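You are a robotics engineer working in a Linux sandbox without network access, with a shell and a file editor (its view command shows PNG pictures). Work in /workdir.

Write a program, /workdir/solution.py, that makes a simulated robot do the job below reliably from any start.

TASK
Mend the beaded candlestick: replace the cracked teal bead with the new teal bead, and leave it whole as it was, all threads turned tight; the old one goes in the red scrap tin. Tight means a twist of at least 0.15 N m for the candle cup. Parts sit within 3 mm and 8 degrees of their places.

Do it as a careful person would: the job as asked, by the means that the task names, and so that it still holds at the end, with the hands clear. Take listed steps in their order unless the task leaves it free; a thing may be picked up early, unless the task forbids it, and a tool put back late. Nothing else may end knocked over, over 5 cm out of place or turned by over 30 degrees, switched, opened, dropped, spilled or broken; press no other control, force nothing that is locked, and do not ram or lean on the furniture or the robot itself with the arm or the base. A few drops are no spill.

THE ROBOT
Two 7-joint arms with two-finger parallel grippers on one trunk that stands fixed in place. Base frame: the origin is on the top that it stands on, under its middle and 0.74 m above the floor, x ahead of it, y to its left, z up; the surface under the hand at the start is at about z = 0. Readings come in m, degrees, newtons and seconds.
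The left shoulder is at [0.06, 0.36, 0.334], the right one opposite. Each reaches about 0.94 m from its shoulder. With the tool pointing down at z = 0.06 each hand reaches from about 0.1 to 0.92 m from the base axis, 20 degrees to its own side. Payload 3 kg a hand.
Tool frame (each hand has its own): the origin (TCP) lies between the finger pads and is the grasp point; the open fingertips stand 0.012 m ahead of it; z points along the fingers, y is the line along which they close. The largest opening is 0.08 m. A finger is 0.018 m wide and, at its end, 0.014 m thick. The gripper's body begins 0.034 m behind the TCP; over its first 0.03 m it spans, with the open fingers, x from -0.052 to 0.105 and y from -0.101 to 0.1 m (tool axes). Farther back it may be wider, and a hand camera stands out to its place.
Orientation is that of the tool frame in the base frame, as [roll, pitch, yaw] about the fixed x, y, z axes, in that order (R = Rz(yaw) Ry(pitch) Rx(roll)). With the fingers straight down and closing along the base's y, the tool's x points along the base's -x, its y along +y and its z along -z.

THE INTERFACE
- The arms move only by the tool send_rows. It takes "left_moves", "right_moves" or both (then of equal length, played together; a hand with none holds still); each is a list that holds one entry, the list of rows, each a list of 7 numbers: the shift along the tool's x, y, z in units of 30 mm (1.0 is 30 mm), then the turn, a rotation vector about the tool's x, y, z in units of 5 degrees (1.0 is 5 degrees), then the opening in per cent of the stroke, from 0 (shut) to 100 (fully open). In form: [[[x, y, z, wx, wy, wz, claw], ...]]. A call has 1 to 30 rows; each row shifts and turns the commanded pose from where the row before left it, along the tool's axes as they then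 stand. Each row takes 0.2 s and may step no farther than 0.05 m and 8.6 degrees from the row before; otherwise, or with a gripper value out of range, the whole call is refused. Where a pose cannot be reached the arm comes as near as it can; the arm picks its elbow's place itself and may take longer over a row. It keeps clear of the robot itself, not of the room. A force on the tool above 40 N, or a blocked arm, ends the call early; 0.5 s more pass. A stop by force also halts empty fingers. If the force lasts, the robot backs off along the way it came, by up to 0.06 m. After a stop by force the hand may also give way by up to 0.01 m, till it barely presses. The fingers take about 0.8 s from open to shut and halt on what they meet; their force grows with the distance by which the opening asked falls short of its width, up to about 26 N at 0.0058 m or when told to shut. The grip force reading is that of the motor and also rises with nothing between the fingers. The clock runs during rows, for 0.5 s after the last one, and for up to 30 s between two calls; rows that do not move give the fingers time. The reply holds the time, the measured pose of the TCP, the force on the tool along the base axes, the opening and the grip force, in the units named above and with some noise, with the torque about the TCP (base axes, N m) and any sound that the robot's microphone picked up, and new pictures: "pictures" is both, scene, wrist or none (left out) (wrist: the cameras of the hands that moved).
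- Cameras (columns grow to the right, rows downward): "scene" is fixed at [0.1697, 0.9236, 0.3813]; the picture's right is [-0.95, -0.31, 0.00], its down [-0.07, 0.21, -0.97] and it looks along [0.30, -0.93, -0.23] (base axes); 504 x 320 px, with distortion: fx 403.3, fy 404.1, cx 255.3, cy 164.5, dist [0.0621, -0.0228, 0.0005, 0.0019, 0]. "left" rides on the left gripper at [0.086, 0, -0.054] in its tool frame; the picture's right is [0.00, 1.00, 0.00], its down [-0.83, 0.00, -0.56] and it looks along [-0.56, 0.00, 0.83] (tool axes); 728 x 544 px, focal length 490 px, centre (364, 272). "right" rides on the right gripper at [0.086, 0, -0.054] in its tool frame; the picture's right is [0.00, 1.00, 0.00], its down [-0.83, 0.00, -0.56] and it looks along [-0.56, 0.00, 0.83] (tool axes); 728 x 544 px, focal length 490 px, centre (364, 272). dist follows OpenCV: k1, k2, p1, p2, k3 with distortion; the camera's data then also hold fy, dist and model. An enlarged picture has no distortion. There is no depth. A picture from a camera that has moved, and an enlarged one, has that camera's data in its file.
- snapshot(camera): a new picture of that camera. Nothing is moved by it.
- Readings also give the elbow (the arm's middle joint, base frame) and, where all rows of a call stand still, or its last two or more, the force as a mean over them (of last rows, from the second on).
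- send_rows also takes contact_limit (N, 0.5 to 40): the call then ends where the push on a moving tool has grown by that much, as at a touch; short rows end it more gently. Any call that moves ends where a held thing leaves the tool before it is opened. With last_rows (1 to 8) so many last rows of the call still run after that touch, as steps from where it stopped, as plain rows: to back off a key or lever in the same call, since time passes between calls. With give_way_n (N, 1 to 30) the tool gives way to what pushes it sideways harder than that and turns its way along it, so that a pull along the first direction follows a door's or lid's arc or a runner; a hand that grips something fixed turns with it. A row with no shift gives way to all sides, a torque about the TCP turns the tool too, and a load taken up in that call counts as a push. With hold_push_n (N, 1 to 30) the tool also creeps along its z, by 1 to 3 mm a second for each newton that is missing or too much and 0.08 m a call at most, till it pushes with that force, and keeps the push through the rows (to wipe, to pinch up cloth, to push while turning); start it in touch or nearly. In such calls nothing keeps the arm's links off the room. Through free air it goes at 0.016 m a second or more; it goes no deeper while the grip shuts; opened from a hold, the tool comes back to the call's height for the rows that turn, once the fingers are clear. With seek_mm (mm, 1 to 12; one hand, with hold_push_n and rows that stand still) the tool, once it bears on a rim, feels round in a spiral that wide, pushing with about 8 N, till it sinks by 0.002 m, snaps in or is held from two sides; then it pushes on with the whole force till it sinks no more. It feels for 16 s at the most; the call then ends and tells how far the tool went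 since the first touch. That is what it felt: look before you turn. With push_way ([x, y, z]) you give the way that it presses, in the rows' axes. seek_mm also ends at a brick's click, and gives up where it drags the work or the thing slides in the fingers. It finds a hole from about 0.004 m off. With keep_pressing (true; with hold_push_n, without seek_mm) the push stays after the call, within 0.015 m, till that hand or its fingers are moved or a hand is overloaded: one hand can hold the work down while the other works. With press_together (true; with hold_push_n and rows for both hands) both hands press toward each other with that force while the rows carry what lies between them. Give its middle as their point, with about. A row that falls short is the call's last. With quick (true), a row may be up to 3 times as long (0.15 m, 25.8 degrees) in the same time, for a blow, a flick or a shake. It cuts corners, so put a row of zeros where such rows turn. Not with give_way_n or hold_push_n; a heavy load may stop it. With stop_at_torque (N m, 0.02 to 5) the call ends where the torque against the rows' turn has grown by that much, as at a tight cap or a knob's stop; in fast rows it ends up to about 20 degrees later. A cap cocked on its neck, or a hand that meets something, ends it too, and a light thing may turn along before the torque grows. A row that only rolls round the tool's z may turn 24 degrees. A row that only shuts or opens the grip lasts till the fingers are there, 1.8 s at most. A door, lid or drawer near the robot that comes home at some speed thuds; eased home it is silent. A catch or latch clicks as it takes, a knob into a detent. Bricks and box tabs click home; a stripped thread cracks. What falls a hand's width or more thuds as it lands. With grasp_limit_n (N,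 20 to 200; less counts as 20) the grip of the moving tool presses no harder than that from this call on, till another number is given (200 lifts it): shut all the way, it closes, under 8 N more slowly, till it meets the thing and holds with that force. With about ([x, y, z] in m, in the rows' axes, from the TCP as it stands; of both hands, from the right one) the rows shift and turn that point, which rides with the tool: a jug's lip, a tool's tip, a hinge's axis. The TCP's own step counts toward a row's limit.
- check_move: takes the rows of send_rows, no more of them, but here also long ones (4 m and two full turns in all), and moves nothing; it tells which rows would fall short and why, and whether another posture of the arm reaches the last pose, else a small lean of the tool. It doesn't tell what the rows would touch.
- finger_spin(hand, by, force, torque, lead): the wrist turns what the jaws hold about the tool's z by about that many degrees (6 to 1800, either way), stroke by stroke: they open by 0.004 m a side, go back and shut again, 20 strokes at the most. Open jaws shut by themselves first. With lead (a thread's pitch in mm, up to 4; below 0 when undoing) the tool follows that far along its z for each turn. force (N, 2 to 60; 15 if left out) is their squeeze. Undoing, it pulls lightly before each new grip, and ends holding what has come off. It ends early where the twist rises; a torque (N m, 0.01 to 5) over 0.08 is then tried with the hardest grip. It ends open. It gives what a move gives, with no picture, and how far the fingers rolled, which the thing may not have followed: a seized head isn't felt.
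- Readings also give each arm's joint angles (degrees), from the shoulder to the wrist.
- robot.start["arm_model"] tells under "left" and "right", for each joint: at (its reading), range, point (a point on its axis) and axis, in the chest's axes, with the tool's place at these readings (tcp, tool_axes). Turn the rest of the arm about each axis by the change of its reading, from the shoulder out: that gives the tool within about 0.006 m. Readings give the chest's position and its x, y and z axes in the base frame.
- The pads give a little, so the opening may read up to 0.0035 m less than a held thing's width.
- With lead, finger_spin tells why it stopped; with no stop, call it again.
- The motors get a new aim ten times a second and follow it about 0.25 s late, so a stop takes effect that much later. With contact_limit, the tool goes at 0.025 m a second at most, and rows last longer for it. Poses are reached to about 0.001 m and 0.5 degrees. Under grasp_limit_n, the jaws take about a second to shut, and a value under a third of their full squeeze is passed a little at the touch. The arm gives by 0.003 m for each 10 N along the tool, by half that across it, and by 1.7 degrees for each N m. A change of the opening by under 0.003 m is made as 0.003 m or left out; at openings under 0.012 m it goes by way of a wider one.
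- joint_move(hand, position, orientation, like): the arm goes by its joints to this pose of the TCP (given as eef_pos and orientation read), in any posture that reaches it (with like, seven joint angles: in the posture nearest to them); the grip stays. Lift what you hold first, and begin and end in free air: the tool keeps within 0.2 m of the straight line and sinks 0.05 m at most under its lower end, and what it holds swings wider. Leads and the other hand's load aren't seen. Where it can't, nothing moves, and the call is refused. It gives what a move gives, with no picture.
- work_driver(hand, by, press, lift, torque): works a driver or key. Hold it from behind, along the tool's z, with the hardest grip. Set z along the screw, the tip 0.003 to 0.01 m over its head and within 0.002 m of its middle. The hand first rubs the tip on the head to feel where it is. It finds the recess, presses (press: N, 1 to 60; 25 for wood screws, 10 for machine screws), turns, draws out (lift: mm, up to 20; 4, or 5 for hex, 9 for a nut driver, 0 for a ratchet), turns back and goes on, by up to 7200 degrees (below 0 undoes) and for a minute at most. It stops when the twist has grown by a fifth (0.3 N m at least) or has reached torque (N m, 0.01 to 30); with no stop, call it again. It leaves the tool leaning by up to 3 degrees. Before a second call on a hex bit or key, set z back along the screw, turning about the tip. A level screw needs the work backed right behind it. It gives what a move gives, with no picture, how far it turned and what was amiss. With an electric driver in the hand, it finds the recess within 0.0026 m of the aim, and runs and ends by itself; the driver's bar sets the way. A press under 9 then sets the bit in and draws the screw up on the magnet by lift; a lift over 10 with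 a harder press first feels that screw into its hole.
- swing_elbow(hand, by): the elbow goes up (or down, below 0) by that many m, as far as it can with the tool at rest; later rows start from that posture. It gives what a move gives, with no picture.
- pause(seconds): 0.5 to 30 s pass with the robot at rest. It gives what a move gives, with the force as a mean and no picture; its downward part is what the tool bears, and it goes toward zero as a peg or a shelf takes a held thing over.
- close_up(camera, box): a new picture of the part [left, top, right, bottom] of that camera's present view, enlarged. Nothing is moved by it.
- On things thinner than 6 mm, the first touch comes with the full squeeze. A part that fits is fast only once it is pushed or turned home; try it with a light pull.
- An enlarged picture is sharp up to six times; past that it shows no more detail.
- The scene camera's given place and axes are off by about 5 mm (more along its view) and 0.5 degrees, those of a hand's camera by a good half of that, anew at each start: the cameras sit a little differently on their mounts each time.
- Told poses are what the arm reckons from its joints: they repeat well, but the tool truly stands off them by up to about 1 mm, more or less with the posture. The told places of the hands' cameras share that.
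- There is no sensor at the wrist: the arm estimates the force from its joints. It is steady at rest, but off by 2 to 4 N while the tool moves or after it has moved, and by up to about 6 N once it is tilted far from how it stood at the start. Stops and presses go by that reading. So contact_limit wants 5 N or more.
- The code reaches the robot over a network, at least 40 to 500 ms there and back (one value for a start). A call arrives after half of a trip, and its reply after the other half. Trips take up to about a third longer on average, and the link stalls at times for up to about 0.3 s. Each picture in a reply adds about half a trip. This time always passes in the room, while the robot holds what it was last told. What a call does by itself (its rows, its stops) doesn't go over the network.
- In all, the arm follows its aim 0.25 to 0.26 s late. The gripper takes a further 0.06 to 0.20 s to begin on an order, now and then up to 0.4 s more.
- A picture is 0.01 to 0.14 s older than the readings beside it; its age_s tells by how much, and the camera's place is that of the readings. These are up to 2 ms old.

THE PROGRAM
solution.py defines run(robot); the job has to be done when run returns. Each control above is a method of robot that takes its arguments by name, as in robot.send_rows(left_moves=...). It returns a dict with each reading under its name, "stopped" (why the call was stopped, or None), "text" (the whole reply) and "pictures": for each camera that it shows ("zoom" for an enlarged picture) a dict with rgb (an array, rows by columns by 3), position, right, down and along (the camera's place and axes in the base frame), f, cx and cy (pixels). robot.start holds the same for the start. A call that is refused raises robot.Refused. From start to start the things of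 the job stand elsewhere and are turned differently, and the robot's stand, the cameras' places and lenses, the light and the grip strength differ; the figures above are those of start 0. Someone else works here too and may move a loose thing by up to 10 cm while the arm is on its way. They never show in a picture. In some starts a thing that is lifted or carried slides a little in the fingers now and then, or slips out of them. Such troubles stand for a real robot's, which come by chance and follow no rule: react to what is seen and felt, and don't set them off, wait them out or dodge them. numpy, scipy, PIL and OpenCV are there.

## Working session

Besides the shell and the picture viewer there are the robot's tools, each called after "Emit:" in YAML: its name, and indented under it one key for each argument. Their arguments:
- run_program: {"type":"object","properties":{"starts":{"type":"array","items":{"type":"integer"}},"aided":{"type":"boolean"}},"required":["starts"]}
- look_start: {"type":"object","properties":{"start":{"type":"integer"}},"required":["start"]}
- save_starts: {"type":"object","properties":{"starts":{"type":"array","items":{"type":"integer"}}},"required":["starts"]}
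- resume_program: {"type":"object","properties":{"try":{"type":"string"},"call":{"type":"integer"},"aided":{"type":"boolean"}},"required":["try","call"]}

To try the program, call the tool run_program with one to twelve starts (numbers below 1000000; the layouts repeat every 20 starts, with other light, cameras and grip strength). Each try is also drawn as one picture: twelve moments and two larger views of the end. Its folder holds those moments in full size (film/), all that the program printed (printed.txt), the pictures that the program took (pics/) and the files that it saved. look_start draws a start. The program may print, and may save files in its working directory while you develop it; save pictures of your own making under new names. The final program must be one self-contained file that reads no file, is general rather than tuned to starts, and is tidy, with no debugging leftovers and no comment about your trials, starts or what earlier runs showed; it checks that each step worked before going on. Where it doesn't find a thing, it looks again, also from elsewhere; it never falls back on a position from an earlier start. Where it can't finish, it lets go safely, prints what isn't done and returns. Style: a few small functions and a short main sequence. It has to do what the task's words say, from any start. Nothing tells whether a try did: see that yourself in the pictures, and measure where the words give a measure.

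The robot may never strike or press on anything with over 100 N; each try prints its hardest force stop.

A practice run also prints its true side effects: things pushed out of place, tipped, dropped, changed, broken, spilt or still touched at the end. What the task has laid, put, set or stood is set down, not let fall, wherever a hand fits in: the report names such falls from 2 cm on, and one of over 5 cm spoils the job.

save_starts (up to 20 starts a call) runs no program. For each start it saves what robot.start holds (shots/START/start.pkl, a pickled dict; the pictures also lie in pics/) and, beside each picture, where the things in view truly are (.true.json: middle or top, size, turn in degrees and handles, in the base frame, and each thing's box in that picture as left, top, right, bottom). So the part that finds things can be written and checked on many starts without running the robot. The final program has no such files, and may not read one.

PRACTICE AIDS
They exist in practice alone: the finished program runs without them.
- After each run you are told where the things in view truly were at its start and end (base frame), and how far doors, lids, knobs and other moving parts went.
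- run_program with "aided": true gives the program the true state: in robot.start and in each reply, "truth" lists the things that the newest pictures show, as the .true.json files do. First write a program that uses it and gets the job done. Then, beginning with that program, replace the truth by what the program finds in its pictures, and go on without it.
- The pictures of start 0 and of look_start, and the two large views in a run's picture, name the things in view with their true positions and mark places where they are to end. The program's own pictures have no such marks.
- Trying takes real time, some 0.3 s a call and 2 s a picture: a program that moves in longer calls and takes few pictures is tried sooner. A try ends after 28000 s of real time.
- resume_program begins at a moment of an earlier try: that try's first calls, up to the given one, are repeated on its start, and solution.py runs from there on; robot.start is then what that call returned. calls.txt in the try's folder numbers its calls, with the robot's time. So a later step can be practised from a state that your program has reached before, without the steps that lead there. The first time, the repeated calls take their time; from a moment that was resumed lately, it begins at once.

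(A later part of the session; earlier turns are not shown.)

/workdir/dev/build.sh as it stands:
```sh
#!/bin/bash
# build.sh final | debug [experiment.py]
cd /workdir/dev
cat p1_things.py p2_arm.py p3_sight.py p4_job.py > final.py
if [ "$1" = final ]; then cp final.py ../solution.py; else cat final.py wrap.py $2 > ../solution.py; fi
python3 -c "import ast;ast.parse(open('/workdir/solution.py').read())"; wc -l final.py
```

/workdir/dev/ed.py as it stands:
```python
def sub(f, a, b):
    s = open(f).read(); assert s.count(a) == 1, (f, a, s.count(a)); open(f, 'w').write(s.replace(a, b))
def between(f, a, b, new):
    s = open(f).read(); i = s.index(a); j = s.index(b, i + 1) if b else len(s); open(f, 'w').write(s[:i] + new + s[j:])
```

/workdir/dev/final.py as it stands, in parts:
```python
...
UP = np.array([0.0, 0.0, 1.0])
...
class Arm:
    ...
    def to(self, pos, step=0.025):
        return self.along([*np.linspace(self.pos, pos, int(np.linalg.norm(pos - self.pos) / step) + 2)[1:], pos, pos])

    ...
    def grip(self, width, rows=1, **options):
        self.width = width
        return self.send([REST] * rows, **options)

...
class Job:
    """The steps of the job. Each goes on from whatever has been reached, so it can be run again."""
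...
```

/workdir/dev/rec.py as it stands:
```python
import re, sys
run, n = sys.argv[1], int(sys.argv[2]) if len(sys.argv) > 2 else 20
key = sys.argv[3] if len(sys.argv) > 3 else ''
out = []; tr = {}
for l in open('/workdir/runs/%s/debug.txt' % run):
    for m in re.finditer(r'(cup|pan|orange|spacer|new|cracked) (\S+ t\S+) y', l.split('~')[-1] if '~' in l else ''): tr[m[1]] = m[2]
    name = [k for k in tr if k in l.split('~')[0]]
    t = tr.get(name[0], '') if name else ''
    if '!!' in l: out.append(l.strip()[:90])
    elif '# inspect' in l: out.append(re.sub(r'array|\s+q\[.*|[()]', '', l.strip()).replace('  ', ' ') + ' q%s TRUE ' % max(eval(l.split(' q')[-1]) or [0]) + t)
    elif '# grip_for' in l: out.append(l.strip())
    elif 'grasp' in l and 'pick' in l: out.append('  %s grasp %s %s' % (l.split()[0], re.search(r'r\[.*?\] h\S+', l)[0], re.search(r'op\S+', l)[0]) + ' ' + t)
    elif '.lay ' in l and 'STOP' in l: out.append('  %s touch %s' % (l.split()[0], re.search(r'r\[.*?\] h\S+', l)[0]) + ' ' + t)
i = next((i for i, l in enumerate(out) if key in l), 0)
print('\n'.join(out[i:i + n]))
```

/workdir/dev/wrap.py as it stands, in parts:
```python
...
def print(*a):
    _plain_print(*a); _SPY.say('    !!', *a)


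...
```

Emit:
run_program:
  starts: [2,8,9,10,11,12,13,14,15,16]
  aided: true

```text
start 2: the program ran to its end; ended at 1022 s after 491 calls; force stops 0; side effects: none; picture: runs/029_start2/film.png
truly, at the start (base frame, m): candlestick foot middle [0.272, 0.123, 0.093], turned -88.0 degrees; brass spacer middle [0.272, 0.123, 0.041], turned -88.0 degrees; large white bead middle [0.272, 0.123, 0.064], turned -88.0 degrees; new teal bead middle [0.329, 0.249, 0.03], turned -97.0 degrees; brass spacer middle [0.272, 0.123, 0.123], turned -88.0 degrees; large orange bead middle [0.272, 0.123, 0.142], turned -88.0 degrees; drip pan middle [0.272, 0.123, 0.161], turned -88.0 degrees; candle cup middle [0.272, 0.123, 0.183], turned -88.0 degrees; cracked teal bead middle [0.272, 0.123, 0.1], turned -88.0 degrees; scrap tin top [0.344, -0.136, 0.016], turned -97.0 degrees; candlestick leaflet middle [0.619, 0.052, 0.133], turned -88.0 degrees
truly, at the end (base frame, m): candlestick foot middle [0.274, 0.122, 0.093], turned -101.0 degrees; brass spacer middle [0.274, 0.122, 0.041], turned -102.0 degrees; large white bead middle [0.274, 0.122, 0.064], turned -102.0 degrees; new teal bead middle [0.274, 0.122, 0.1], turned 87.0 degrees; brass spacer middle [0.274, 0.123, 0.123], turned -105.0 degrees; large orange bead middle [0.274, 0.122, 0.142], turned -107.0 degrees; drip pan middle [0.274, 0.122, 0.161], turned -102.0 degrees; candle cup middle [0.274, 0.122, 0.183], turned 133.0 degrees; cracked teal bead middle [0.343, -0.135, 0.037], turned -173.0 degrees; scrap tin top [0.344, -0.135, 0.016], turned -97.0 degrees
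The candlestick is mended.

start 8: the program ran to its end; ended at 1175 s after 607 calls; force stops 0; side effects: none; picture: runs/029_start8/film.png
truly, at the start (base frame, m): candlestick foot middle [0.331, 0.184, 0.093], turned -133.0 degrees; brass spacer middle [0.331, 0.184, 0.041], turned -133.0 degrees; large white bead middle [0.331, 0.184, 0.064], turned -133.0 degrees; new teal bead middle [0.338, 0.278, 0.03], turned -89.0 degrees; brass spacer middle [0.331, 0.184, 0.123], turned -133.0 degrees; large orange bead middle [0.331, 0.184, 0.142], turned -133.0 degrees; drip pan middle [0.331, 0.184, 0.161], turned -133.0 degrees; candle cup middle [0.331, 0.184, 0.183], turned -133.0 degrees; cracked teal bead middle [0.331, 0.184, 0.1], turned -133.0 degrees; scrap tin top [0.339, 0.035, 0.016], turned -139.0 degrees; candlestick leaflet middle [0.617, 0.056, 0.133], turned -90.0 degrees; repair board middle [0.361, 0.108, 0.012], turned -89.0 degrees; red scrap tin middle [0.339, 0.035, 0.026], turned -139.0 degrees
truly, at the end (base frame, m): candlestick foot middle [0.326, 0.187, 0.093], turned -142.0 degrees; brass spacer middle [0.326, 0.187, 0.041], turned -142.0 degrees; large white bead middle [0.326, 0.188, 0.064], turned -142.0 degrees; new teal bead middle [0.327, 0.187, 0.1], turned 141.0 degrees; brass spacer middle [0.326, 0.187, 0.123], turned -148.0 degrees; large orange bead middle [0.327, 0.187, 0.142], turned -135.0 degrees; drip pan middle [0.327, 0.187, 0.161], turned -107.0 degrees; candle cup middle [0.326, 0.187, 0.183], turned -87.0 degrees; cracked teal bead middle [0.339, 0.037, 0.037], turned 27.0 degrees; scrap tin top [0.339, 0.035, 0.016], turned -139.0 degrees
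Looking again: the part slipped from the fingers.
Looking again: the part slipped from the fingers.
The candlestick is mended.

start 9: the program ran to its end; ended at 1274 s after 601 calls; force stops 0; side effects: none; picture: runs/029_start9/film.png
truly, at the start (base frame, m): candlestick foot middle [0.285, 0.184, 0.093], turned -90.0 degrees; brass spacer middle [0.285, 0.184, 0.041], turned -90.0 degrees; large white bead middle [0.285, 0.184, 0.064], turned -90.0 degrees; new teal bead middle [0.319, 0.268, 0.03], turned -87.0 degrees; brass spacer middle [0.285, 0.184, 0.123], turned -90.0 degrees; large orange bead middle [0.285, 0.184, 0.142], turned -90.0 degrees; drip pan middle [0.285, 0.184, 0.161], turned -90.0 degrees; candle cup middle [0.285, 0.184, 0.183], turned -90.0 degrees; cracked teal bead middle [0.285, 0.184, 0.1], turned -90.0 degrees; scrap tin top [0.391, 0.022, 0.016], turned 141.0 degrees; candlestick leaflet middle [0.617, 0.111, 0.133], turned -88.0 degrees; red scrap tin middle [0.391, 0.022, 0.026], turned 141.0 degrees; repair board middle [0.349, 0.099, 0.012], turned -87.0 degrees
truly, at the end (base frame, m): candlestick foot middle [0.29, 0.182, 0.093], turned -86.0 degrees; brass spacer middle [0.29, 0.182, 0.041], turned -87.0 degrees; large white bead middle [0.29, 0.182, 0.064], turned -87.0 degrees; new teal bead middle [0.291, 0.182, 0.1], turned -88.0 degrees; brass spacer middle [0.29, 0.181, 0.123], turned -79.0 degrees; large orange bead middle [0.29, 0.181, 0.142], turned -87.0 degrees; drip pan middle [0.291, 0.182, 0.161], turned -117.0 degrees; candle cup middle [0.29, 0.182, 0.183], turned 101.0 degrees; cracked teal bead middle [0.39, 0.022, 0.037], turned -57.0 degrees; scrap tin top [0.391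, 0.022, 0.016], turned 141.0 degrees
Looking again: the drip pan is not where it was.
The candlestick is mended.

start 10: the program ran to its end; ended at 1149 s after 573 calls; force stops 0; side effects: none; picture: runs/029_start10/film.png
truly, at the start (base frame, m): candlestick foot middle [0.354, 0.244, 0.093], turned -55.0 degrees; brass spacer middle [0.354, 0.244, 0.041], turned -55.0 degrees; large white bead middle [0.354, 0.244, 0.064], turned -55.0 degrees; new teal bead middle [0.274, 0.292, 0.03], turned -88.0 degrees; brass spacer middle [0.354, 0.244, 0.123], turned -55.0 degrees; large orange bead middle [0.354, 0.244, 0.142], turned -55.0 degrees; drip pan middle [0.354, 0.244, 0.161], turned -55.0 degrees; candle cup middle [0.354, 0.244, 0.183], turned -55.0 degrees; cracked teal bead middle [0.354, 0.244, 0.1], turned -55.0 degrees; scrap tin top [0.271, 0.065, 0.016], turned 111.0 degrees; candlestick leaflet middle [0.571, 0.207, 0.133], turned -92.0 degrees; repair board middle [0.299, 0.123, 0.012], turned -88.0 degrees; red scrap tin middle [0.271, 0.065, 0.026], turned 111.0 degrees
truly, at the end (base frame, m): candlestick foot middle [0.357, 0.245, 0.093], turned -71.0 degrees; brass spacer middle [0.357, 0.245, 0.041], turned -71.0 degrees; large white bead middle [0.357, 0.245, 0.064], turned -71.0 degrees; new teal bead middle [0.357, 0.245, 0.1], turned -125.0 degrees; brass spacer middle [0.357, 0.245, 0.123], turned -69.0 degrees; large orange bead middle [0.357, 0.244, 0.142], turned -54.0 degrees; drip pan middle [0.357, 0.245, 0.161], turned -74.0 degrees; candle cup middle [0.357, 0.245, 0.183], turned 155.0 degrees; cracked teal bead middle [0.272, 0.064, 0.037], turned 127.0 degrees; scrap tin top [0.271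, 0.065, 0.016], turned 111.0 degrees
Looking again: the orange bead did not come to its seat.
The candlestick is mended.

start 11: the program ran to its end; ended at 1062 s after 543 calls; force stops 0; side effects: none; picture: runs/029_start11/film.png
truly, at the start (base frame, m): candlestick foot middle [0.315, 0.112, 0.093], turned -71.0 degrees; brass spacer middle [0.315, 0.112, 0.041], turned -71.0 degrees; large white bead middle [0.315, 0.112, 0.064], turned -71.0 degrees; new teal bead middle [0.317, 0.267, 0.03], turned -89.0 degrees; brass spacer middle [0.315, 0.112, 0.123], turned -71.0 degrees; large orange bead middle [0.315, 0.112, 0.142], turned -71.0 degrees; drip pan middle [0.315, 0.112, 0.161], turned -71.0 degrees; candle cup middle [0.315, 0.112, 0.183], turned -71.0 degrees; cracked teal bead middle [0.315, 0.112, 0.1], turned -71.0 degrees; candlestick leaflet middle [0.611, 0.072, 0.133], turned -91.0 degrees; red scrap tin middle [0.386, -0.111, 0.026], turned -89.0 degrees; repair board middle [0.341, 0.098, 0.012], turned -89.0 degrees
truly, at the end (base frame, m): candlestick foot middle [0.318, 0.111, 0.093], turned -72.0 degrees; brass spacer middle [0.318, 0.111, 0.041], turned -72.0 degrees; large white bead middle [0.318, 0.111, 0.064], turned -73.0 degrees; new teal bead middle [0.318, 0.111, 0.1], turned 0.0 degrees; brass spacer middle [0.318, 0.111, 0.123], turned -78.0 degrees; large orange bead middle [0.318, 0.111, 0.142], turned -78.0 degrees; drip pan middle [0.318, 0.111, 0.161], turned -151.0 degrees; candle cup middle [0.318, 0.111, 0.183], turned -70.0 degrees; cracked teal bead middle [0.387, -0.111, 0.037], turned -139.0 degrees; scrap tin top [0.387, -0.111, 0.016], turned -89.0 degrees
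Looking again: the part slipped from the fingers.
Looking again: the part slipped from the fingers.
The candlestick is mended.

start 12: the program ran to its end; ended at 1145 s after 552 calls; force stops 0; side effects: none; picture: runs/029_start12/film.png
truly, at the start (base frame, m): candlestick foot middle [0.215, -0.008, 0.093], turned -93.0 degrees; large white bead middle [0.215, -0.008, 0.064], turned -93.0 degrees; new teal bead middle [0.236, 0.256, 0.03], turned -91.0 degrees; drip pan middle [0.215, -0.008, 0.161], turned -93.0 degrees; candle cup middle [0.215, -0.008, 0.183], turned -93.0 degrees; cracked teal bead middle [0.215, -0.008, 0.1], turned -93.0 degrees; scrap tin top [0.307, 0.148, 0.016], turned 91.0 degrees; candlestick leaflet middle [0.503, 0.015, 0.133], turned -90.0 degrees
truly, at the end (base frame, m): candlestick foot middle [0.214, -0.008, 0.093], turned -92.0 degrees; large white bead middle [0.214, -0.008, 0.064], turned -92.0 degrees; new teal bead middle [0.24, 0.339, 0.03], turned -124.0 degrees; brass spacer middle [0.201, 0.117, 0.017], turned 23.0 degrees; large orange bead middle [0.33, -0.052, 0.026], turned -139.0 degrees; drip pan middle [0.335, 0.264, 0.018], turned -137.0 degrees; candle cup middle [0.221, -0.092, 0.027], turned 110.0 degrees; cracked teal bead middle [0.305, 0.149, 0.037], turned 42.0 degrees; scrap tin top [0.306, 0.148, 0.016], turned 91.0 degrees
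Looking again: something has been moved.
Looking again: there is no good grip on the new bead.
Looking again: there is no good grip on the new bead.
Looking again: there is no good grip on the new bead.
Looking again: the part slipped from the fingers.
Looking again: there is no good grip on the new bead.
Looking again: the hand cannot get there.
Looking again: the hand cannot get there.
Looking again: the hand cannot get there.
Stopped: no success after several tries. Not done: put on the new bead, put on the brass spacer, put on the orange bead, put on the drip pan, screw the cup on tight

start 13: the program ran to its end; ended at 1071 s after 537 calls; force stops 0; side effects: none; picture: runs/029_start13/film.png
truly, at the start (base frame, m): candlestick foot middle [0.362, 0.13, 0.093], turned -123.0 degrees; brass spacer middle [0.362, 0.13, 0.041], turned -123.0 degrees; large white bead middle [0.362, 0.13, 0.064], turned -123.0 degrees; new teal bead middle [0.316, 0.22, 0.03], turned -91.0 degrees; brass spacer middle [0.362, 0.13, 0.123], turned -123.0 degrees; large orange bead middle [0.362, 0.13, 0.142], turned -123.0 degrees; drip pan middle [0.362, 0.13, 0.161], turned -123.0 degrees; candle cup middle [0.362, 0.13, 0.183], turned -123.0 degrees; cracked teal bead middle [0.362, 0.13, 0.1], turned -123.0 degrees; scrap tin top [0.369, -0.161, 0.016], turned -91.0 degrees; candlestick leaflet middle [0.607, 0.081, 0.133], turned -86.0 degrees; red scrap tin middle [0.369, -0.161, 0.026], turned -91.0 degrees; repair board middle [0.333, 0.05, 0.012], turned -91.0 degrees
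truly, at the end (base frame, m): candlestick foot middle [0.362, 0.124, 0.093], turned -136.0 degrees; brass spacer middle [0.362, 0.124, 0.041], turned -136.0 degrees; large white bead middle [0.362, 0.124, 0.064], turned -136.0 degrees; new teal bead middle [0.361, 0.124, 0.1], turned -99.0 degrees; brass spacer middle [0.361, 0.124, 0.123], turned -126.0 degrees; large orange bead middle [0.361, 0.124, 0.142], turned -134.0 degrees; drip pan middle [0.361, 0.124, 0.161], turned -177.0 degrees; candle cup middle [0.362, 0.124, 0.183], turned 89.0 degrees; cracked teal bead middle [0.368, -0.161, 0.037], turned 143.0 degrees; scrap tin top [0.369, -0.16, 0.016], turned -91.0 degrees
Looking again: the part slipped from the fingers.
The candlestick is mended.

start 14: the program ran to its end; ended at 1001 s after 481 calls; force stops 0; side effects: none; picture: runs/029_start14/film.png
truly, at the start (base frame, m): candlestick foot middle [0.156, 0.1, 0.093], turned -119.0 degrees; brass spacer middle [0.156, 0.1, 0.041], turned -119.0 degrees; large white bead middle [0.156, 0.1, 0.064], turned -119.0 degrees; new teal bead middle [0.188, 0.174, 0.03], turned -91.0 degrees; brass spacer middle [0.156, 0.1, 0.123], turned -119.0 degrees; large orange bead middle [0.156, 0.1, 0.142], turned -119.0 degrees; drip pan middle [0.156, 0.1, 0.161], turned -119.0 degrees; candle cup middle [0.156, 0.1, 0.183], turned -119.0 degrees; cracked teal bead middle [0.156, 0.1, 0.1], turned -119.0 degrees; scrap tin top [0.271, -0.072, 0.016], turned 13.0 degrees; candlestick leaflet middle [0.477, 0.061, 0.133], turned -89.0 degrees; red scrap tin middle [0.271, -0.072, 0.026], turned 13.0 degrees
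truly, at the end (base frame, m): candlestick foot middle [0.155, 0.101, 0.093], turned -97.0 degrees; brass spacer middle [0.155, 0.101, 0.041], turned -97.0 degrees; large white bead middle [0.155, 0.101, 0.064], turned -97.0 degrees; new teal bead middle [0.253, 0.094, 0.03], turned -61.0 degrees; brass spacer middle [0.253, 0.035, 0.017], turned -67.0 degrees; large orange bead middle [0.297, 0.15, 0.026], turned -59.0 degrees; drip pan middle [0.172, -0.01, 0.018], turned -28.0 degrees; candle cup middle [0.3, 0.259, 0.031], turned 29.0 degrees; cracked teal bead middle [0.27, -0.071, 0.037], turned -10.0 degrees; scrap tin top [0.271, -0.072, 0.016], turned 13.0 degrees
Looking again: the hand cannot get there.
Looking again: the hand cannot get there.
Looking again: the hand cannot get there.
Looking again: the hand cannot get there.
Looking again: the part slipped from the fingers.
Looking again: the hand cannot get there.
Looking again: the hand cannot get there.
Looking again: the fingers did not get the new bead.
Looking again: there is no good grip on the new bead.
Looking again: there is no good grip on the new bead.
Looking again: there is no good grip on the new bead.
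Looking again: there is no good grip on the new bead.
Stopped: no success after several tries. Not done: put on the new bead, put on the brass spacer, put on the orange bead, put on the drip pan, screw the cup on tight

start 15: the program ran to its end; ended at 315 s after 152 calls; force stops 0; side effects: none; picture: runs/029_start15/film.png
truly, at the start (base frame, m): candlestick foot middle [0.333, 0.136, 0.093], turned -120.0 degrees; brass spacer middle [0.333, 0.136, 0.041], turned -120.0 degrees; large white bead middle [0.333, 0.136, 0.064], turned -120.0 degrees; new teal bead middle [0.32, 0.262, 0.03], turned -92.0 degrees; brass spacer middle [0.333, 0.136, 0.123], turned -120.0 degrees; large orange bead middle [0.333, 0.136, 0.142], turned -120.0 degrees; drip pan middle [0.333, 0.136, 0.161], turned -120.0 degrees; candle cup middle [0.333, 0.136, 0.183], turned -120.0 degrees; cracked teal bead middle [0.333, 0.136, 0.1], turned -120.0 degrees; scrap tin top [0.368, -0.12, 0.016], turned -92.0 degrees; candlestick leaflet middle [0.598, -0.065, 0.133], turned -89.0 degrees; red scrap tin middle [0.368, -0.12, 0.026], turned -92.0 degrees; repair board middle [0.334, 0.091, 0.012], turned -92.0 degrees
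truly, at the end (base frame, m): candlestick foot middle [0.333, 0.136, 0.093], turned -120.0 degrees; brass spacer middle [0.333, 0.136, 0.041], turned -120.0 degrees; large white bead middle [0.333, 0.136, 0.064], turned -120.0 degrees; new teal bead middle [0.32, 0.262, 0.03], turned -92.0 degrees; brass spacer middle [0.333, 0.136, 0.123], turned -120.0 degrees; large orange bead middle [0.333, 0.136, 0.142], turned -120.0 degrees; drip pan middle [0.333, 0.136, 0.162], turned -120.0 degrees; candle cup middle [0.234, 0.129, 0.026], turned -81.0 degrees; cracked teal bead middle [0.333, 0.136, 0.1], turned -120.0 degrees; scrap tin top [0.368, -0.12, 0.016], turned -92.0 degrees
Looking again: the candle cup is not where it was.
Looking again: the part slipped from the fingers.
Stopped: cannot find the candle cup. Not done: take off the candle cup, take off the drip pan, take off the orange bead, take off the brass spacer, lay the cracked bead in the tin, put on the new bead, put on the brass spacer, put on the orange bead, put on the drip pan, screw the cup on tight

start 16: the program ran to its end; ended at 1248 s after 544 calls; force stops 0; side effects: none; picture: runs/029_start16/film.png
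truly, at the start (base frame, m): candlestick foot middle [0.285, 0.174, 0.093], turned -105.0 degrees; brass spacer middle [0.285, 0.174, 0.041], turned -105.0 degrees; large white bead middle [0.285, 0.174, 0.064], turned -105.0 degrees; new teal bead middle [0.33, 0.262, 0.03], turned -98.0 degrees; brass spacer middle [0.285, 0.174, 0.123], turned -105.0 degrees; large orange bead middle [0.285, 0.174, 0.142], turned -105.0 degrees; drip pan middle [0.285, 0.174, 0.161], turned -105.0 degrees; candle cup middle [0.285, 0.174, 0.183], turned -105.0 degrees; cracked teal bead middle [0.285, 0.174, 0.1], turned -105.0 degrees; candlestick leaflet middle [0.626, 0.024, 0.133], turned -90.0 degrees; red scrap tin middle [0.334, -0.123, 0.026], turned -98.0 degrees
truly, at the end (base frame, m): candlestick foot middle [0.285, 0.174, 0.093], turned -105.0 degrees; brass spacer middle [0.285, 0.174, 0.041], turned -105.0 degrees; large white bead middle [0.285, 0.174, 0.064], turned -105.0 degrees; new teal bead middle [0.228, 0.091, 0.03], turned -178.0 degrees; brass spacer middle [0.231, -0.001, 0.017], turned -47.0 degrees; large orange bead middle [0.31, -0.011, 0.026], turned -103.0 degrees; drip pan middle [0.294, 0.339, 0.018], turned -77.0 degrees; candle cup middle [0.378, 0.024, 0.031], turned -167.0 degrees; cracked teal bead middle [0.334, -0.124, 0.037], turned -146.0 degrees; scrap tin top [0.334, -0.123, 0.016], turned -98.0 degrees
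Looking again: the part slipped from the fingers.
Looking again: the part slipped from the fingers.
Looking again: there is no good grip on the new bead.
Looking again: there is no good grip on the new bead.
Looking again: there is no good grip on the new bead.
Looking again: there is no good grip on the new bead.
Looking again: there is no good grip on the new bead.
Looking again: there is no good grip on the new bead.
Looking again: there is no good grip on the new bead.
Looking again: there is no good grip on the new bead.
Stopped: no success after several tries. Not done: put on the new bead, put on the brass spacer, put on the orange bead, put on the drip pan, screw the cup on tight
```

```bash
cd /workdir/dev; for s in 16 12 14; do echo == $s; python3 rec.py 029_start$s 14 "new bead" | cut -c1-130; done; echo == 15;  python3 rec.py 029_start15 24 | cut -c1-130
```

```text
== 16
# grip_for new bead lean [0. 0.]: [285.  25.   0.  25.]
  258 grasp r[329.0 263.2 34.2] h285/25 op46.8/24 329,261,30 t0
  267 touch r[225.2 73.5 34.4] h39/25 227,75,30 t0
# grip_for new bead lean [0. 0.]: [405.  25.   0.  25.]
  283 grasp r[225.6 73.9 33.8] h45/25 op46.4/25 227,75,30 t0
!! Looking again: there is no good grip on the new bead.
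  297 touch r[225.2 73.9 33.7] h84/25 225,76,30 t0
# inspect new bead True [225. , 75.8, 29.2], [  3., -166.] q1.0 TRUE 225,76,30 t0
# grip_for new bead lean [   3. -166.]: [269.   0.   0.   0.]
  320 grasp r[224.7 76.5 33.2] h269/0 op46.2/24 224,76,30 t0
!! Looking again: there is no good grip on the new bead.
  333 touch r[225.7 75.8 33.5] h234/-0 225,75,30 t0
# inspect new bead True [224.6, 75. , 29.5], [  3., -166.] q1.0 TRUE 225,75,30 t0
# grip_for new bead lean [   3. -166.]: [239.   0.   0.   0.]
== 12
# grip_for new bead lean [0. 0.]: [300.   0.   0.   0.]
  337 grasp r[236.1 255.3 34.8] h300/-0 op46.4/26 236,256,30 t0
  346 touch r[257.3 339.5 34.9] h329/0 257,340,30 t0
# grip_for new bead lean [0. 0.]: [150.  50.   0.  50.]
  362 grasp r[260.0 336.4 32.8] h150/50 op46.4/26 256,339,30 t0
!! Looking again: there is no good grip on the new bead.
  373 touch r[282.1 -154.0 34.7] h223/50 279,-157,31 t3
# inspect new bead True [ 277.1, -156.7,  29.7], [  3., -166.] q0.98 TRUE 278,-156,30 t0
# grip_for new bead lean [   3. -166.]: [194.  25.   0.  25.]
  395 grasp r[279.7 -156.4 33.2] h193/25 op46.9/26 278,-156,30 t0
!! Looking again: there is no good grip on the new bead.
  406 touch r[280.3 -170.6 33.2] h221/25 279,-171,30 t0
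# inspect new bead True [ 278.2, -171.5,  29.8], [  3., -166.] q1.0 TRUE 279,-171,30 t0
# grip_for new bead lean [   3. -166.]: [224.  25.   0.  25.]
== 14
# grip_for new bead lean [0. 0.]: [210.  53.   0.  53.]
  266 grasp r[189.1 176.2 33.3] h210/53 op46.5/21 187,175,30 t0
!! Looking again: the part slipped from the fingers.
# inspect new bead True [117.3, 195. , 30.3], [  6., -163.] q1.0 TRUE 120,196,30 t180
# grip_for new bead lean [   6. -163.]: [257.   0.   0.   0.]
!! Looking again: the hand cannot get there.
# grip_for new bead lean [   6. -163.]: [257.   0.   0.   0.]
!! Looking again: the hand cannot get there.
# grip_for new bead lean [   6. -163.]: [317.   0.   0.   0.]
  304 grasp r[117.8 195.3 34.5] h317/-0 op37.5/0 197,205,30 t180
  305 grasp r[117.8 195.3 34.5] h317/-0 op59.5/0 197,205,30 t180
!! Looking again: the fingers did not get the new bead.
# inspect new bead True [195. , 204.2, 29.5], [  3., -102.] q1.0 TRUE 197,205,30 t180
# grip_for new bead lean [   3. -102.]: [288.   0.   0.   0.]
== 15
!! INJECTED tip ('candle cup', 'tip') 0 -> [(0, np.int64(60))] False
  89 touch r[232.1 126.0 31.9] h355/60 240,125,29 t61
!! Looking again: the candle cup is not where it was.
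# inspect candle cup True [233.6, 130. , 25.2], [ 90., 173.] q0.84 TRUE 234,129,27 t90
# grip_for candle cup lean [ 90. 173.]: [173. -25.   0.  60.]
  117 grasp r[227.4 130.4 28.6] h173/-25 op27.8/24 234,129,26 t90
!! Looking again: the part slipped from the fingers.
# inspect candle cup False [231. 131. 12.] q0.46 TRUE 234,129,26 t74
# inspect candle cup False [ 514. -143.  0.] q0.24 TRUE 234,129,26 t74
!! Stopped: cannot find the candle cup. Not done: take off the candle cup, take off the dr
```

```bash
cd /workdir/dev; sed -n '/^11[4-9] /p' ../runs/029_start15/debug.txt | cut -c1-300; sed -n '114,119p' ../runs/029_start15/calls.txt | cut -c1-200; cat > x8.py <<'E'


def _experiment(robot):
    job = Job(robot); arm = job.arm; robot.job = job
    def shot(name):
        r = robot.robot.snapshot(camera='right'); cv2.imwrite(name + '_r.png', r['pictures']['right']['rgb'][..., ::-1])
        print(name, arm.pos.round(4), arm.opening, [(t['centre'], t['tilt'], t['yaw']) for t in r['truth'] if 'cup' in t['name']])
    arm.width = arm.opening
    shot('a')
    arm.grip(0.020, grasp_limit_n=24)
    shot('b')
    for i in range(8):
        try:
            arm.to(arm.pos + UP * 0.005)
        except Surprise as s:
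            print(s)
        shot('c%d' % i)
E
./build.sh debug x8.py
```

```text
114 t=240 park.take.pick.reach candle cup r[226.7 130.9 59.7] h173/-25 F[-2 -0 -1] Tz-0.05 op50.8/0 q[101 27 -26 132 -35 24 117]  ~ 
115 t=243 park.take.pick.reach candle cup r[227.9 130.7 28.8] h173/-25 F[-0 0 -0] Tz-0.12 op50.8/0 q[114 37 -37 132 -14 17 104]  ~ 
116 t=245 park.take.pick.reach candle cup r[227.4 130.6 28.5] h173/-25 F[-2 1 -1] Tz-0.17 op50.8/0 q[115 37 -37 133 -12 17 102]  ~ 
117 t=246 park.take.pick.grasp candle cup r[227.4 130.4 28.6] h173/-25 F[-2 1 -0] Tz-0.14 op27.8/24 q[115 37 -37 133 -12 17 102]  ~ cup 234,129,26 t90 y-97
118 t=248 park.take.pick candle cup r[226.4 131.0 72.9] h173/-25 F[-0 -2 -2] Tz-0.07 op18.7/0 q[119 30 -42 134 -14 22 102] STOP4 the held thing left the tool (meas) ~ cup 234,129,26 t74 y-81
119 t=249 take_stock.let_go candle cup r[226.5 131.2 72.7] h173/-25 F[-1 -1 -2] Tz-0.06 op42.6/0 q[119 31 -42 134 -14 22 102]  ~ 
114 240.5 s send_rows
115 243.4 s send_rows
116 244.6 s send_rows
117 246.3 s send_rows
118 247.6 s send_rows
119 248.8 s send_rows
1084 final.py
```

Emit:
resume_program:
  try: "029_start15"
  call: 116
  aided: true

```text
start 15: the program crashed; ended at 245 s after 0 calls; force stops 0; side effects: none; picture: runs/030_start15/film.png
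truly, at the start (base frame, m): candlestick foot middle [0.333, 0.136, 0.093], turned -120.0 degrees; brass spacer middle [0.333, 0.136, 0.041], turned -120.0 degrees; large white bead middle [0.333, 0.136, 0.064], turned -120.0 degrees; new teal bead middle [0.32, 0.262, 0.03], turned -92.0 degrees; brass spacer middle [0.333, 0.136, 0.123], turned -120.0 degrees; large orange bead middle [0.333, 0.136, 0.142], turned -120.0 degrees; drip pan middle [0.333, 0.136, 0.161], turned -120.0 degrees; candle cup middle [0.333, 0.136, 0.183], turned -120.0 degrees; cracked teal bead middle [0.333, 0.136, 0.1], turned -120.0 degrees; scrap tin top [0.368, -0.12, 0.016], turned -92.0 degrees; candlestick leaflet middle [0.598, -0.065, 0.133], turned -89.0 degrees; red scrap tin middle [0.368, -0.12, 0.026], turned -92.0 degrees; repair board middle [0.334, 0.091, 0.012], turned -92.0 degrees
truly, at the end (base frame, m): candlestick foot middle [0.333, 0.136, 0.093], turned -120.0 degrees; brass spacer middle [0.333, 0.136, 0.041], turned -120.0 degrees; large white bead middle [0.333, 0.136, 0.064], turned -120.0 degrees; new teal bead middle [0.32, 0.262, 0.03], turned -92.0 degrees; brass spacer middle [0.333, 0.136, 0.123], turned -120.0 degrees; large orange bead middle [0.333, 0.136, 0.142], turned -120.0 degrees; drip pan middle [0.333, 0.136, 0.162], turned -120.0 degrees; candle cup middle [0.234, 0.129, 0.027], turned -96.0 degrees; cracked teal bead middle [0.333, 0.136, 0.1], turned -120.0 degrees; scrap tin top [0.368, -0.12, 0.016], turned -92.0 degrees; repair board middle [0.334, 0.091, 0.012], turned -92.0 degrees; red scrap tin middle [0.368, -0.12, 0.026], turned -92.0 degrees; candlestick leaflet middle [0.598, -0.065, 0.133], turned -89.0 degrees
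Traceback (most recent call last):
  File "solution.py", line 1223, in run
    _RNG = np.random.default_rng(int(robot.start['pictures']['right']['rgb'].sum()))
                                     ~~~~~~~~~~~~~~~~~~~~~~~^^^^^^^^^
KeyError: 'right'
```

```bash
cd /workdir/dev; python3 - <<'E'
from ed import *
sub('wrap.py',"int(robot.start['pictures']['right']['rgb'].sum())","int(robot.start['pictures']['right']['rgb'].sum()) if 'right' in robot.start['pictures'] else 0")
E
./build.sh debug x8.py
```

```text
1084 final.py
```

Emit:
resume_program:
  try: "029_start15"
  call: 116
  aided: true

```text
start 15: the program ran to its end; ended at 259 s after 20 calls; force stops 0; side effects: candle cup is still touched; picture: runs/031_start15/film.png
truly, at the start (base frame, m): candlestick foot middle [0.333, 0.136, 0.093], turned -120.0 degrees; brass spacer middle [0.333, 0.136, 0.041], turned -120.0 degrees; large white bead middle [0.333, 0.136, 0.064], turned -120.0 degrees; new teal bead middle [0.32, 0.262, 0.03], turned -92.0 degrees; brass spacer middle [0.333, 0.136, 0.123], turned -120.0 degrees; large orange bead middle [0.333, 0.136, 0.142], turned -120.0 degrees; drip pan middle [0.333, 0.136, 0.161], turned -120.0 degrees; candle cup middle [0.333, 0.136, 0.183], turned -120.0 degrees; cracked teal bead middle [0.333, 0.136, 0.1], turned -120.0 degrees; scrap tin top [0.368, -0.12, 0.016], turned -92.0 degrees; candlestick leaflet middle [0.598, -0.065, 0.133], turned -89.0 degrees; red scrap tin middle [0.368, -0.12, 0.026], turned -92.0 degrees; repair board middle [0.334, 0.091, 0.012], turned -92.0 degrees
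truly, at the end (base frame, m): candlestick foot middle [0.333, 0.136, 0.093], turned -120.0 degrees; brass spacer middle [0.333, 0.136, 0.041], turned -120.0 degrees; large white bead middle [0.333, 0.136, 0.064], turned -120.0 degrees; new teal bead middle [0.32, 0.262, 0.03], turned -92.0 degrees; brass spacer middle [0.333, 0.136, 0.123], turned -120.0 degrees; large orange bead middle [0.333, 0.136, 0.142], turned -120.0 degrees; drip pan middle [0.333, 0.136, 0.162], turned -120.0 degrees; candle cup middle [0.233, 0.129, 0.066], turned -97.0 degrees; cracked teal bead middle [0.333, 0.136, 0.1], turned -120.0 degrees; scrap tin top [0.368, -0.12, 0.016], turned -92.0 degrees; repair board middle [0.334, 0.091, 0.012], turned -92.0 degrees; red scrap tin middle [0.368, -0.12, 0.026], turned -92.0 degrees; candlestick leaflet middle [0.598, -0.065, 0.133], turned -89.0 degrees
a [0.2275 0.1305 0.0289] 0.0508 [([0.234, 0.129, 0.027], 90, -96.0)]
b [0.2275 0.1303 0.0288] 0.0278 [([0.234, 0.13, 0.026], 90, -97.0)]
c0 [0.2266 0.1302 0.0335] 0.0278 [([0.233, 0.129, 0.031], 90, -97.0)]
c1 [0.2268 0.13   0.0387] 0.0278 [([0.233, 0.129, 0.036], 90, -97.0)]
c2 [0.2269 0.1303 0.0437] 0.0278 [([0.234, 0.129, 0.041], 90, -97.0)]
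c3 [0.2274 0.13   0.0483] 0.0278 [([0.234, 0.129, 0.046], 90, -97.0)]
c4 [0.2272 0.1298 0.0533] 0.0278 [([0.234, 0.129, 0.051], 90, -97.0)]
c5 [0.2274 0.1301 0.0585] 0.0278 [([0.234, 0.129, 0.056], 90, -97.0)]
c6 [0.2268 0.13   0.0634] 0.0278 [([0.233, 0.129, 0.061], 90, -97.0)]
c7 [0.2268 0.1302 0.0683] 0.0278 [([0.233, 0.129, 0.066], 90, -97.0)]
```

```bash
cd /workdir/dev; cat > x8.py <<'E'


def _experiment(robot):
    job = Job(robot); arm = job.arm; robot.job = job
    def shot(name):
        print(name, arm.pos.round(4), arm.opening, [(t['centre'], t['tilt'], t['yaw']) for t in arm.reply['truth'] if 'cup' in t['name']])
    arm.width = arm.opening
    point = arm.pos
    for i in range(5):
        arm.grip(0.0187, grasp_limit_n=24)
        shot('b')
        try:
            arm.to(point + UP * 0.045, step=0.012)
        except Surprise as s:
            print(s); shot('lost'); break
        shot('c%d' % i)
        arm.to(point, step=0.006)
        arm.grip(0.04, rows=3)
    arm.grip(0.05)
E
./build.sh debug x8.py
```

```text
1084 final.py
```

Emit:
resume_program:
  try: "029_start15"
  call: 116
  aided: true

```text
start 15: the program ran to its end; ended at 282 s after 22 calls; force stops 0; side effects: none; picture: runs/032_start15/film.png
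truly, at the start (base frame, m): candlestick foot middle [0.333, 0.136, 0.093], turned -120.0 degrees; brass spacer middle [0.333, 0.136, 0.041], turned -120.0 degrees; large white bead middle [0.333, 0.136, 0.064], turned -120.0 degrees; new teal bead middle [0.32, 0.262, 0.03], turned -92.0 degrees; brass spacer middle [0.333, 0.136, 0.123], turned -120.0 degrees; large orange bead middle [0.333, 0.136, 0.142], turned -120.0 degrees; drip pan middle [0.333, 0.136, 0.161], turned -120.0 degrees; candle cup middle [0.333, 0.136, 0.183], turned -120.0 degrees; cracked teal bead middle [0.333, 0.136, 0.1], turned -120.0 degrees; scrap tin top [0.368, -0.12, 0.016], turned -92.0 degrees; candlestick leaflet middle [0.598, -0.065, 0.133], turned -89.0 degrees; red scrap tin middle [0.368, -0.12, 0.026], turned -92.0 degrees; repair board middle [0.334, 0.091, 0.012], turned -92.0 degrees
truly, at the end (base frame, m): candlestick foot middle [0.333, 0.136, 0.093], turned -120.0 degrees; brass spacer middle [0.333, 0.136, 0.041], turned -120.0 degrees; large white bead middle [0.333, 0.136, 0.064], turned -120.0 degrees; new teal bead middle [0.32, 0.262, 0.03], turned -92.0 degrees; brass spacer middle [0.333, 0.136, 0.123], turned -120.0 degrees; large orange bead middle [0.333, 0.136, 0.142], turned -120.0 degrees; drip pan middle [0.333, 0.136, 0.162], turned -120.0 degrees; candle cup middle [0.234, 0.13, 0.026], turned -97.0 degrees; cracked teal bead middle [0.333, 0.136, 0.1], turned -120.0 degrees; scrap tin top [0.368, -0.12, 0.016], turned -92.0 degrees; repair board middle [0.334, 0.091, 0.012], turned -92.0 degrees; red scrap tin middle [0.368, -0.12, 0.026], turned -92.0 degrees; candlestick leaflet middle [0.598, -0.065, 0.133], turned -89.0 degrees
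b [0.2274 0.1303 0.0287] 0.0278 [([0.234, 0.129, 0.026], 90, -97.0)]
c0 [0.2272 0.1303 0.0735] 0.0278 [([0.234, 0.13, 0.071], 90, -97.0)]
b [0.2276 0.1306 0.0288] 0.0278 [([0.234, 0.13, 0.026], 90, -97.0)]
c1 [0.2279 0.1301 0.0736] 0.0278 [([0.235, 0.129, 0.071], 90, -97.0)]
b [0.2275 0.1308 0.0297] 0.0278 [([0.234, 0.13, 0.026], 90, -97.0)]
c2 [0.227  0.1306 0.0735] 0.0278 [([0.234, 0.13, 0.07], 90, -97.0)]
b [0.2282 0.1306 0.0294] 0.0278 [([0.234, 0.13, 0.026], 90, -97.0)]
c3 [0.2274 0.1305 0.0732] 0.0278 [([0.234, 0.13, 0.07], 90, -97.0)]
b [0.2278 0.1298 0.0298] 0.0278 [([0.234, 0.129, 0.026], 90, -97.0)]
c4 [0.2273 0.131  0.0738] 0.0278 [([0.234, 0.13, 0.07], 90, -97.0)]
```

```bash
cd /workdir/dev; for s in 2 8 9 10 11 12 13 14 16; do echo == $s; python3 rec.py 029_start$s 200 | grep -v "lean \[0. 0.\]" | awk '/grasp/ && last !~ /grip_for/ {next} {print; last=$0}' | grep -v "new bead\|hand cannot\|touch" | cut -c1-110 | head -22; done
```

```text
== 2
!! The candlestick is mended.
== 8
!! INJECTED drop ('drip pan', 'on') row 8
!! Looking again: the part slipped from the fingers.
# inspect drip pan True [496.7, 13. , 18.1], [35., 0.] q0.74 TRUE 495,11,17 t28
# grip_for drip pan lean [35.  0.]: [195.   0.   0. -27.]
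  321 grasp r[497.7 13.1 24.4] h195/-0 op57.2/21 495,12,17 t27
# inspect drip pan True [ 380. , -116.2,  16.8], [0., 0.] q0.88 TRUE 379,-118,18 t0
!! INJECTED drop ('candle cup', 'on') row 5
!! Looking again: the part slipped from the fingers.
# inspect candle cup True [385.4, 136.5, 31.1], [0., 0.] q0.89 TRUE 385,134,31 t0
# inspect candle cup True [378.3, -86.2, 31.1], [0., 0.] q0.85 TRUE 378,-88,31 t0
!! The candlestick is mended.
== 9
!! INJECTED tip ('candle cup', 'tip') 0 -> [(0, np.int64(60))] True
# inspect candle cup True [254.6, -9.9, 25. ], [ 90., 134.] q0.74 TRUE 254,-10,27 t90
# grip_for candle cup lean [ 90. 134.]: [314.  50.   0. -27.]
  110 grasp r[248.6 -3.8 27.5] h314/50 op28.8/22 254,-10,26 t90
# inspect candle cup True [268.9, 21.2, 30.9], [0., 0.] q0.83 TRUE 268,21,31 t0
!! INJECTED tip ('orange bead', 'tip') 0 -> [(0, np.int64(50))] True
# inspect orange bead True [382.8, 130.2, 29.4], [48., 33.] q1.0 TRUE 382,130,29 t46
# grip_for orange bead lean [48. 33.]: [228.  50.   0.   3.]
  188 grasp r[385.6 132.8 31.8] h228/50 op32.4/22 383,129,29 t46
# inspect orange bead True [272.1, 80.5, 26.6], [ 3., -37.] q1.0 TRUE 272,80,26 t0
# grip_for orange bead lean [  3. -37.]: [293.   0.   0.   0.]
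  335 grasp r[272.2 81.3 29.9] h293/0 op32.4/21 272,81,26 t1
!! Looking again: the drip pan is not where it was.
# inspect drip pan True [ 288.8, -109.3,  15.2], [0., 0.] q0.73 TRUE 288,-109,18 t0
# inspect drip pan True [ 380.3, -123.8,  15.4], [0., 0.] q0.84 TRUE 379,-123,18 t0
!! The candlestick is mended.
== 10
!! INJECTED tip ('orange bead', 'tip') 0 -> [(0, np.int64(60))] False
!! Looking again: the orange bead did not come to its seat.
# inspect orange bead True [321.2, -85.8, 28.8], [72., -2.] q0.88 TRUE 321,-85,29 t63
# grip_for orange bead lean [72. -2.]: [358. -15.   0.  57.]
  307 grasp r[322.7 -85.5 32.2] h358/-15 op32.3/23 321,-86,29 t64
# inspect orange bead True [318.2, -44.8, 26.4], [  3., -166.] q1.0 TRUE 318,-45,26 t0
# grip_for orange bead lean [   3. -166.]: [284.   0.   0.   0.]
  338 grasp r[319.1 -45.0 30.5] h283/0 op32.7/23 319,-44,26 t1
!! The candlestick is mended.
== 11
!! INJECTED drop ('drip pan', 'off') row 5
!! Looking again: the part slipped from the fingers.
# inspect drip pan True [349.8, 44.8, 17.3], [0., 0.] q0.91 TRUE 350,45,18 t0
# inspect drip pan True [263.1, 38.4, 17.2], [0., 0.] q0.96 TRUE 263,38,18 t0
!! INJECTED drop ('candle cup', 'on') row 6
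!! Looking again: the part slipped from the fingers.
# inspect candle cup True [305.2, 173.1, 31.4], [0., 0.] q0.85 TRUE 305,173,31 t0
# inspect candle cup True [386.1, 280.4, 31.7], [0., 0.] q0.86 TRUE 386,280,31 t0
!! The candlestick is mended.
== 12
!! INJECTED tip ('candle cup', 'tip') 0 -> [(0, np.int64(60))] True
# inspect candle cup True [299.5, -60.1, 26. ], [ 90., -51.] q0.84 TRUE 300,-59,27 t90
# grip_for candle cup lean [ 90. -51.]: [309. -25.   0.  60.]
  110 grasp r[303.7 -65.0 29.7] h309/-25 op28.6/22 214,-8,162 t0
# inspect candle cup True [281.8, -70.3, 31.5], [0., 0.] q0.86 TRUE 283,-69,31 t0
!! Looking again: something has been moved.
# inspect candle cup True [220.7, -92.9, 25.8], [90., 20.] q0.84 TRUE 221,-92,27 t90
!! INJECTED tip ('brass spacer', 'tip') 48 -> [(0, np.int64(-27))] True
# inspect brass spacer True [200.7, 110. , 24.5], [ 90., -21.] q0.67 TRUE 201,111,25 t90
# grip_for brass spacer lean [ 90. -21.]: [159. -15.   0. -15.   0.  50.]
  224 grasp r[198.8 109.2 28.7] h159/-15 op24.7/25 335,264,18 t0
# inspect brass spacer True [ 294.4, -144.4,  24.3], [ 90., 127.] q0.71 TRUE 295,-144,25 t90
# grip_for brass spacer lean [ 90. 127.]: [157.  25.   0.  25. -30. -25.]
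  254 grasp r[295.3 -146.0 27.1] h157/25 op24.8/26 335,264,18 t0
# inspect brass spacer True [187.9, 131.7, 22.8], [ 90., -161.] q0.7 TRUE 188,133,25 t90
# grip_for brass spacer lean [  90. -161.]: [199. -25.   0.  60.]
  284 grasp r[186.4 131.2 26.7] h199/-25 op25.0/26 335,264,18 t0
# inspect brass spacer True [200.5, 115.3, 16.2], [0., 0.] q0.91 TRUE 201,117,17 t0
  395 grasp r[279.7 -156.4 33.2] h193/25 op46.9/26 278,-156,30 t0
  428 grasp r[280.0 -171.1 33.7] h224/25 op46.7/26 279,-171,30 t0
!! Looking again: the part slipped from the fingers.
  487 grasp r[367.5 436.3 21.8] h223/-25 op46.7/25 370,439,19 t0
== 13
!! INJECTED drop ('drip pan', 'on') row 4
!! Looking again: the part slipped from the fingers.
# inspect drip pan True [317.4, 48.6, 17.4], [0., 0.] q0.99 TRUE 318,49,18 t0
# inspect drip pan True [275.4, 274.2, 17.6], [0., 0.] q1.0 TRUE 276,275,18 t0
!! The candlestick is mended.
== 14
!! INJECTED tip ('orange bead', 'tip') 0 -> [(0, np.int64(60))] True
# inspect orange bead True [301.6, 173. , 28.2], [ 69., 116.] q0.92 TRUE 304,173,29 t63
# grip_for orange bead lean [ 69. 116.]: [296.  25.   0. -27.]
  193 grasp r[301.2 173.8 31.9] h296/25 op32.5/20 302,173,29 t64
# inspect orange bead True [295.5, 149.5, 25.8], [  3., -166.] q1.0 TRUE 297,150,26 t0
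!! Looking again: the part slipped from the fingers.
  304 grasp r[117.8 195.3 34.5] h317/-0 op37.5/0 197,205,30 t180
  330 grasp r[195.0 204.6 34.3] h288/0 op46.5/21 196,204,30 t180
  361 grasp r[185.6 226.5 34.2] h288/-0 op46.2/21 186,227,30 t180
  394 grasp r[187.5 229.4 34.2] h348/-15 op46.5/21 189,229,30 t180
  429 grasp r[250.7 94.6 34.8] h43/-0 op46.7/22 252,96,30 t180
  465 grasp r[251.9 94.3 34.0] h43/0 op46.7/21 253,96,30 t180
== 16
!! INJECTED drop ('candle cup', 'off') row 5
!! Looking again: the part slipped from the fingers.
# inspect candle cup True [375.2, 59.6, 31.4], [0., 0.] q0.87 TRUE 376,60,31 t0
# inspect candle cup True [377.1, 23.9, 31.2], [0., 0.] q0.87 TRUE 378,24,31 t0
!! INJECTED drop ('drip pan', 'off') row 5
!! Looking again: the part slipped from the fingers.
# inspect drip pan True [276.1, 327.3, 16. ], [0., 0.] q0.73 TRUE 277,328,18 t0
# inspect drip pan True [293.7, 338.5, 16.8], [0., 0.] q0.76 TRUE 294,339,18 t0
  320 grasp r[224.7 76.5 33.2] h269/0 op46.2/24 224,76,30 t0
  355 grasp r[224.4 76.2 34.2] h239/-0 op46.8/25 224,76,30 t0
  388 grasp r[224.9 74.0 34.0] h89/25 op46.4/24 225,76,30 t0
  426 grasp r[225.4 75.2 34.2] h209/-0 op46.6/21 225,76,30 t0
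  461 grasp r[222.8 74.8 33.2] h359/25 op46.4/25 225,75,30 t0
  494 grasp r[221.8 -59.6 33.1] h299/25 op46.4/25 223,-62,30 t0
  529 grasp r[227.6 90.8 33.4] h179/-15 op46.6/25 229,91,30 t0
```

```bash
cd /workdir/runs; grep -B2 "cannot get there" 029_start14/debug.txt | grep -v "^--" | cut -c1-400 | grep -v "# \|SHOT"; sed -n '/^29[6-9] \|^30[0-5] /p' 029_start14/debug.txt | cut -c1-260
```

```text
131 t=256 park.set_down.lay.descend orange bead r[130.5 168.3 245.2] h25/27 F[1 0 -0] Tz0.06 op32.5/21 q[49 1 37 135 -41 38 -86] right hand out of reach, approached as far as the arm can: row 4 (row 4: the arm would meet the other arm; short by 0.002 m and 3.0 degrees) ~ orange 132,169,242 t27 y33
    !! Looking again: the hand cannot get there.
140 t=273 park.set_down.lay.descend orange bead r[130.0 168.8 245.5] h25/27 F[0 -0 0] Tz0.03 op32.5/21 q[51 0 35 135 -40 38 -88] right hand out of reach, approached as far as the arm can: row 5 (row 5: the arm would meet the other arm; short by 0.005 m and 7.0 degrees) ~ orange 131,169,242 t27 y33
    !! Looking again: the hand cannot get there.
149 t=291 park.set_down.lay.descend orange bead r[129.9 168.8 244.9] h25/27 F[0 1 -1] Tz0.04 op32.3/25 q[52 1 34 135 -41 38 -87] right hand out of reach, approached as far as the arm can: row 5 (row 5: the arm would meet the other arm; short by 0.005 m and 7.0 degrees) ~ orange 131,169,242 t26 y37
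    !! Looking again: the hand cannot get there.
158 t=309 park.set_down.lay.descend orange bead r[131.6 169.6 246.3] h24/25 F[-0 0 -0] Tz0.13 op32.3/25 q[56 1 30 135 -38 38 -90] right hand out of reach, approached as far as the arm can: row 5 (row 5: the arm would meet the other arm; short by 0.005 m and 7.0 degrees) ~ orange 131,169,242 t26 y37
    !! Looking again: the hand cannot get there.
286 t=572 thread.take.pick.descend new bead r[149.2 193.4 244.9] h214/0 F[2 1 -0] Tz0.12 op67.5/0 q[65 8 16 122 -3 50 49] right hand out of reach, approached as far as the arm can: row 1 (row 1: the arm would meet the other arm; short by 0.005 m and 7.0 degrees) ~ 
    !! Looking again: the hand cannot get there.
291 t=580 thread.take.pick.descend new bead r[137.8 195.2 245.6] h257/0 F[1 -0 -0] Tz-0.01 op67.5/0 q[61 9 22 122 -4 50 8] right hand out of reach, approached as far as the arm can: row 1 (row 1: the arm would meet the other arm; short by 0.02 m and 0.0 degrees) ~ 
    !! Looking again: the hand cannot get there.
296 t=591 thread.take.pick.descend new bead r[118.9 194.6 245.3] h317/-0 F[1 0 1] Tz-0.01 op67.5/0 q[63 8 21 123 -3 50 -50]  ~ 
297 t=598 thread.take.pick.descend.reach new bead r[117.4 196.0 100.5] h317/-0 F[1 1 0] Tz0.11 op67.5/0 q[66 24 18 125 -13 32 -44]  ~ new 197,205,30 t180 y-153
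298 t=599 thread.take.pick.descend.reach new bead r[117.6 196.0 93.9] h317/-0 F[1 0 -0] Tz0.11 op67.5/0 q[66 25 18 125 -14 31 -43]  ~ 
299 t=600 thread.take.pick.descend.reach new bead r[117.8 194.7 95.1] h317/-0 F[1 -0 -0] Tz0.05 op67.5/0 q[66 25 18 125 -14 31 -43]  ~ 
300 t=602 thread.take.pick.reach new bead r[117.9 195.4 65.3] h317/-0 F[1 1 0] Tz0.06 op67.5/0 q[67 29 16 124 -16 28 -42]  ~ 
301 t=603 thread.take.pick.reach new bead r[117.9 195.4 65.3] h317/-0 F[1 1 0] Tz0.06 op67.5/0 q[67 29 16 124 -16 28 -42]  ~ 
302 t=606 thread.take.pick.reach new bead r[118.4 194.7 34.7] h317/-0 F[0 -0 0] Tz0.11 op67.5/0 q[70 33 13 124 -16 25 -42]  ~ 
303 t=607 thread.take.pick.reach new bead r[117.7 195.3 34.7] h317/-0 F[0 -0 -0] Tz0.06 op67.5/0 q[70 33 13 124 -16 25 -41]  ~ 
304 t=609 thread.take.pick.grasp new bead r[117.8 195.3 34.5] h317/-0 F[0 -0 0] Tz0.06 op37.5/0 q[70 33 13 124 -16 25 -41]  ~ 
305 t=610 thread.take.pick.grasp.let_go new bead r[117.8 195.3 34.5] h317/-0 F[0 -0 0] Tz0.07 op59.5/0 q[70 33 13 124 -16 25 -41]  ~ 
```

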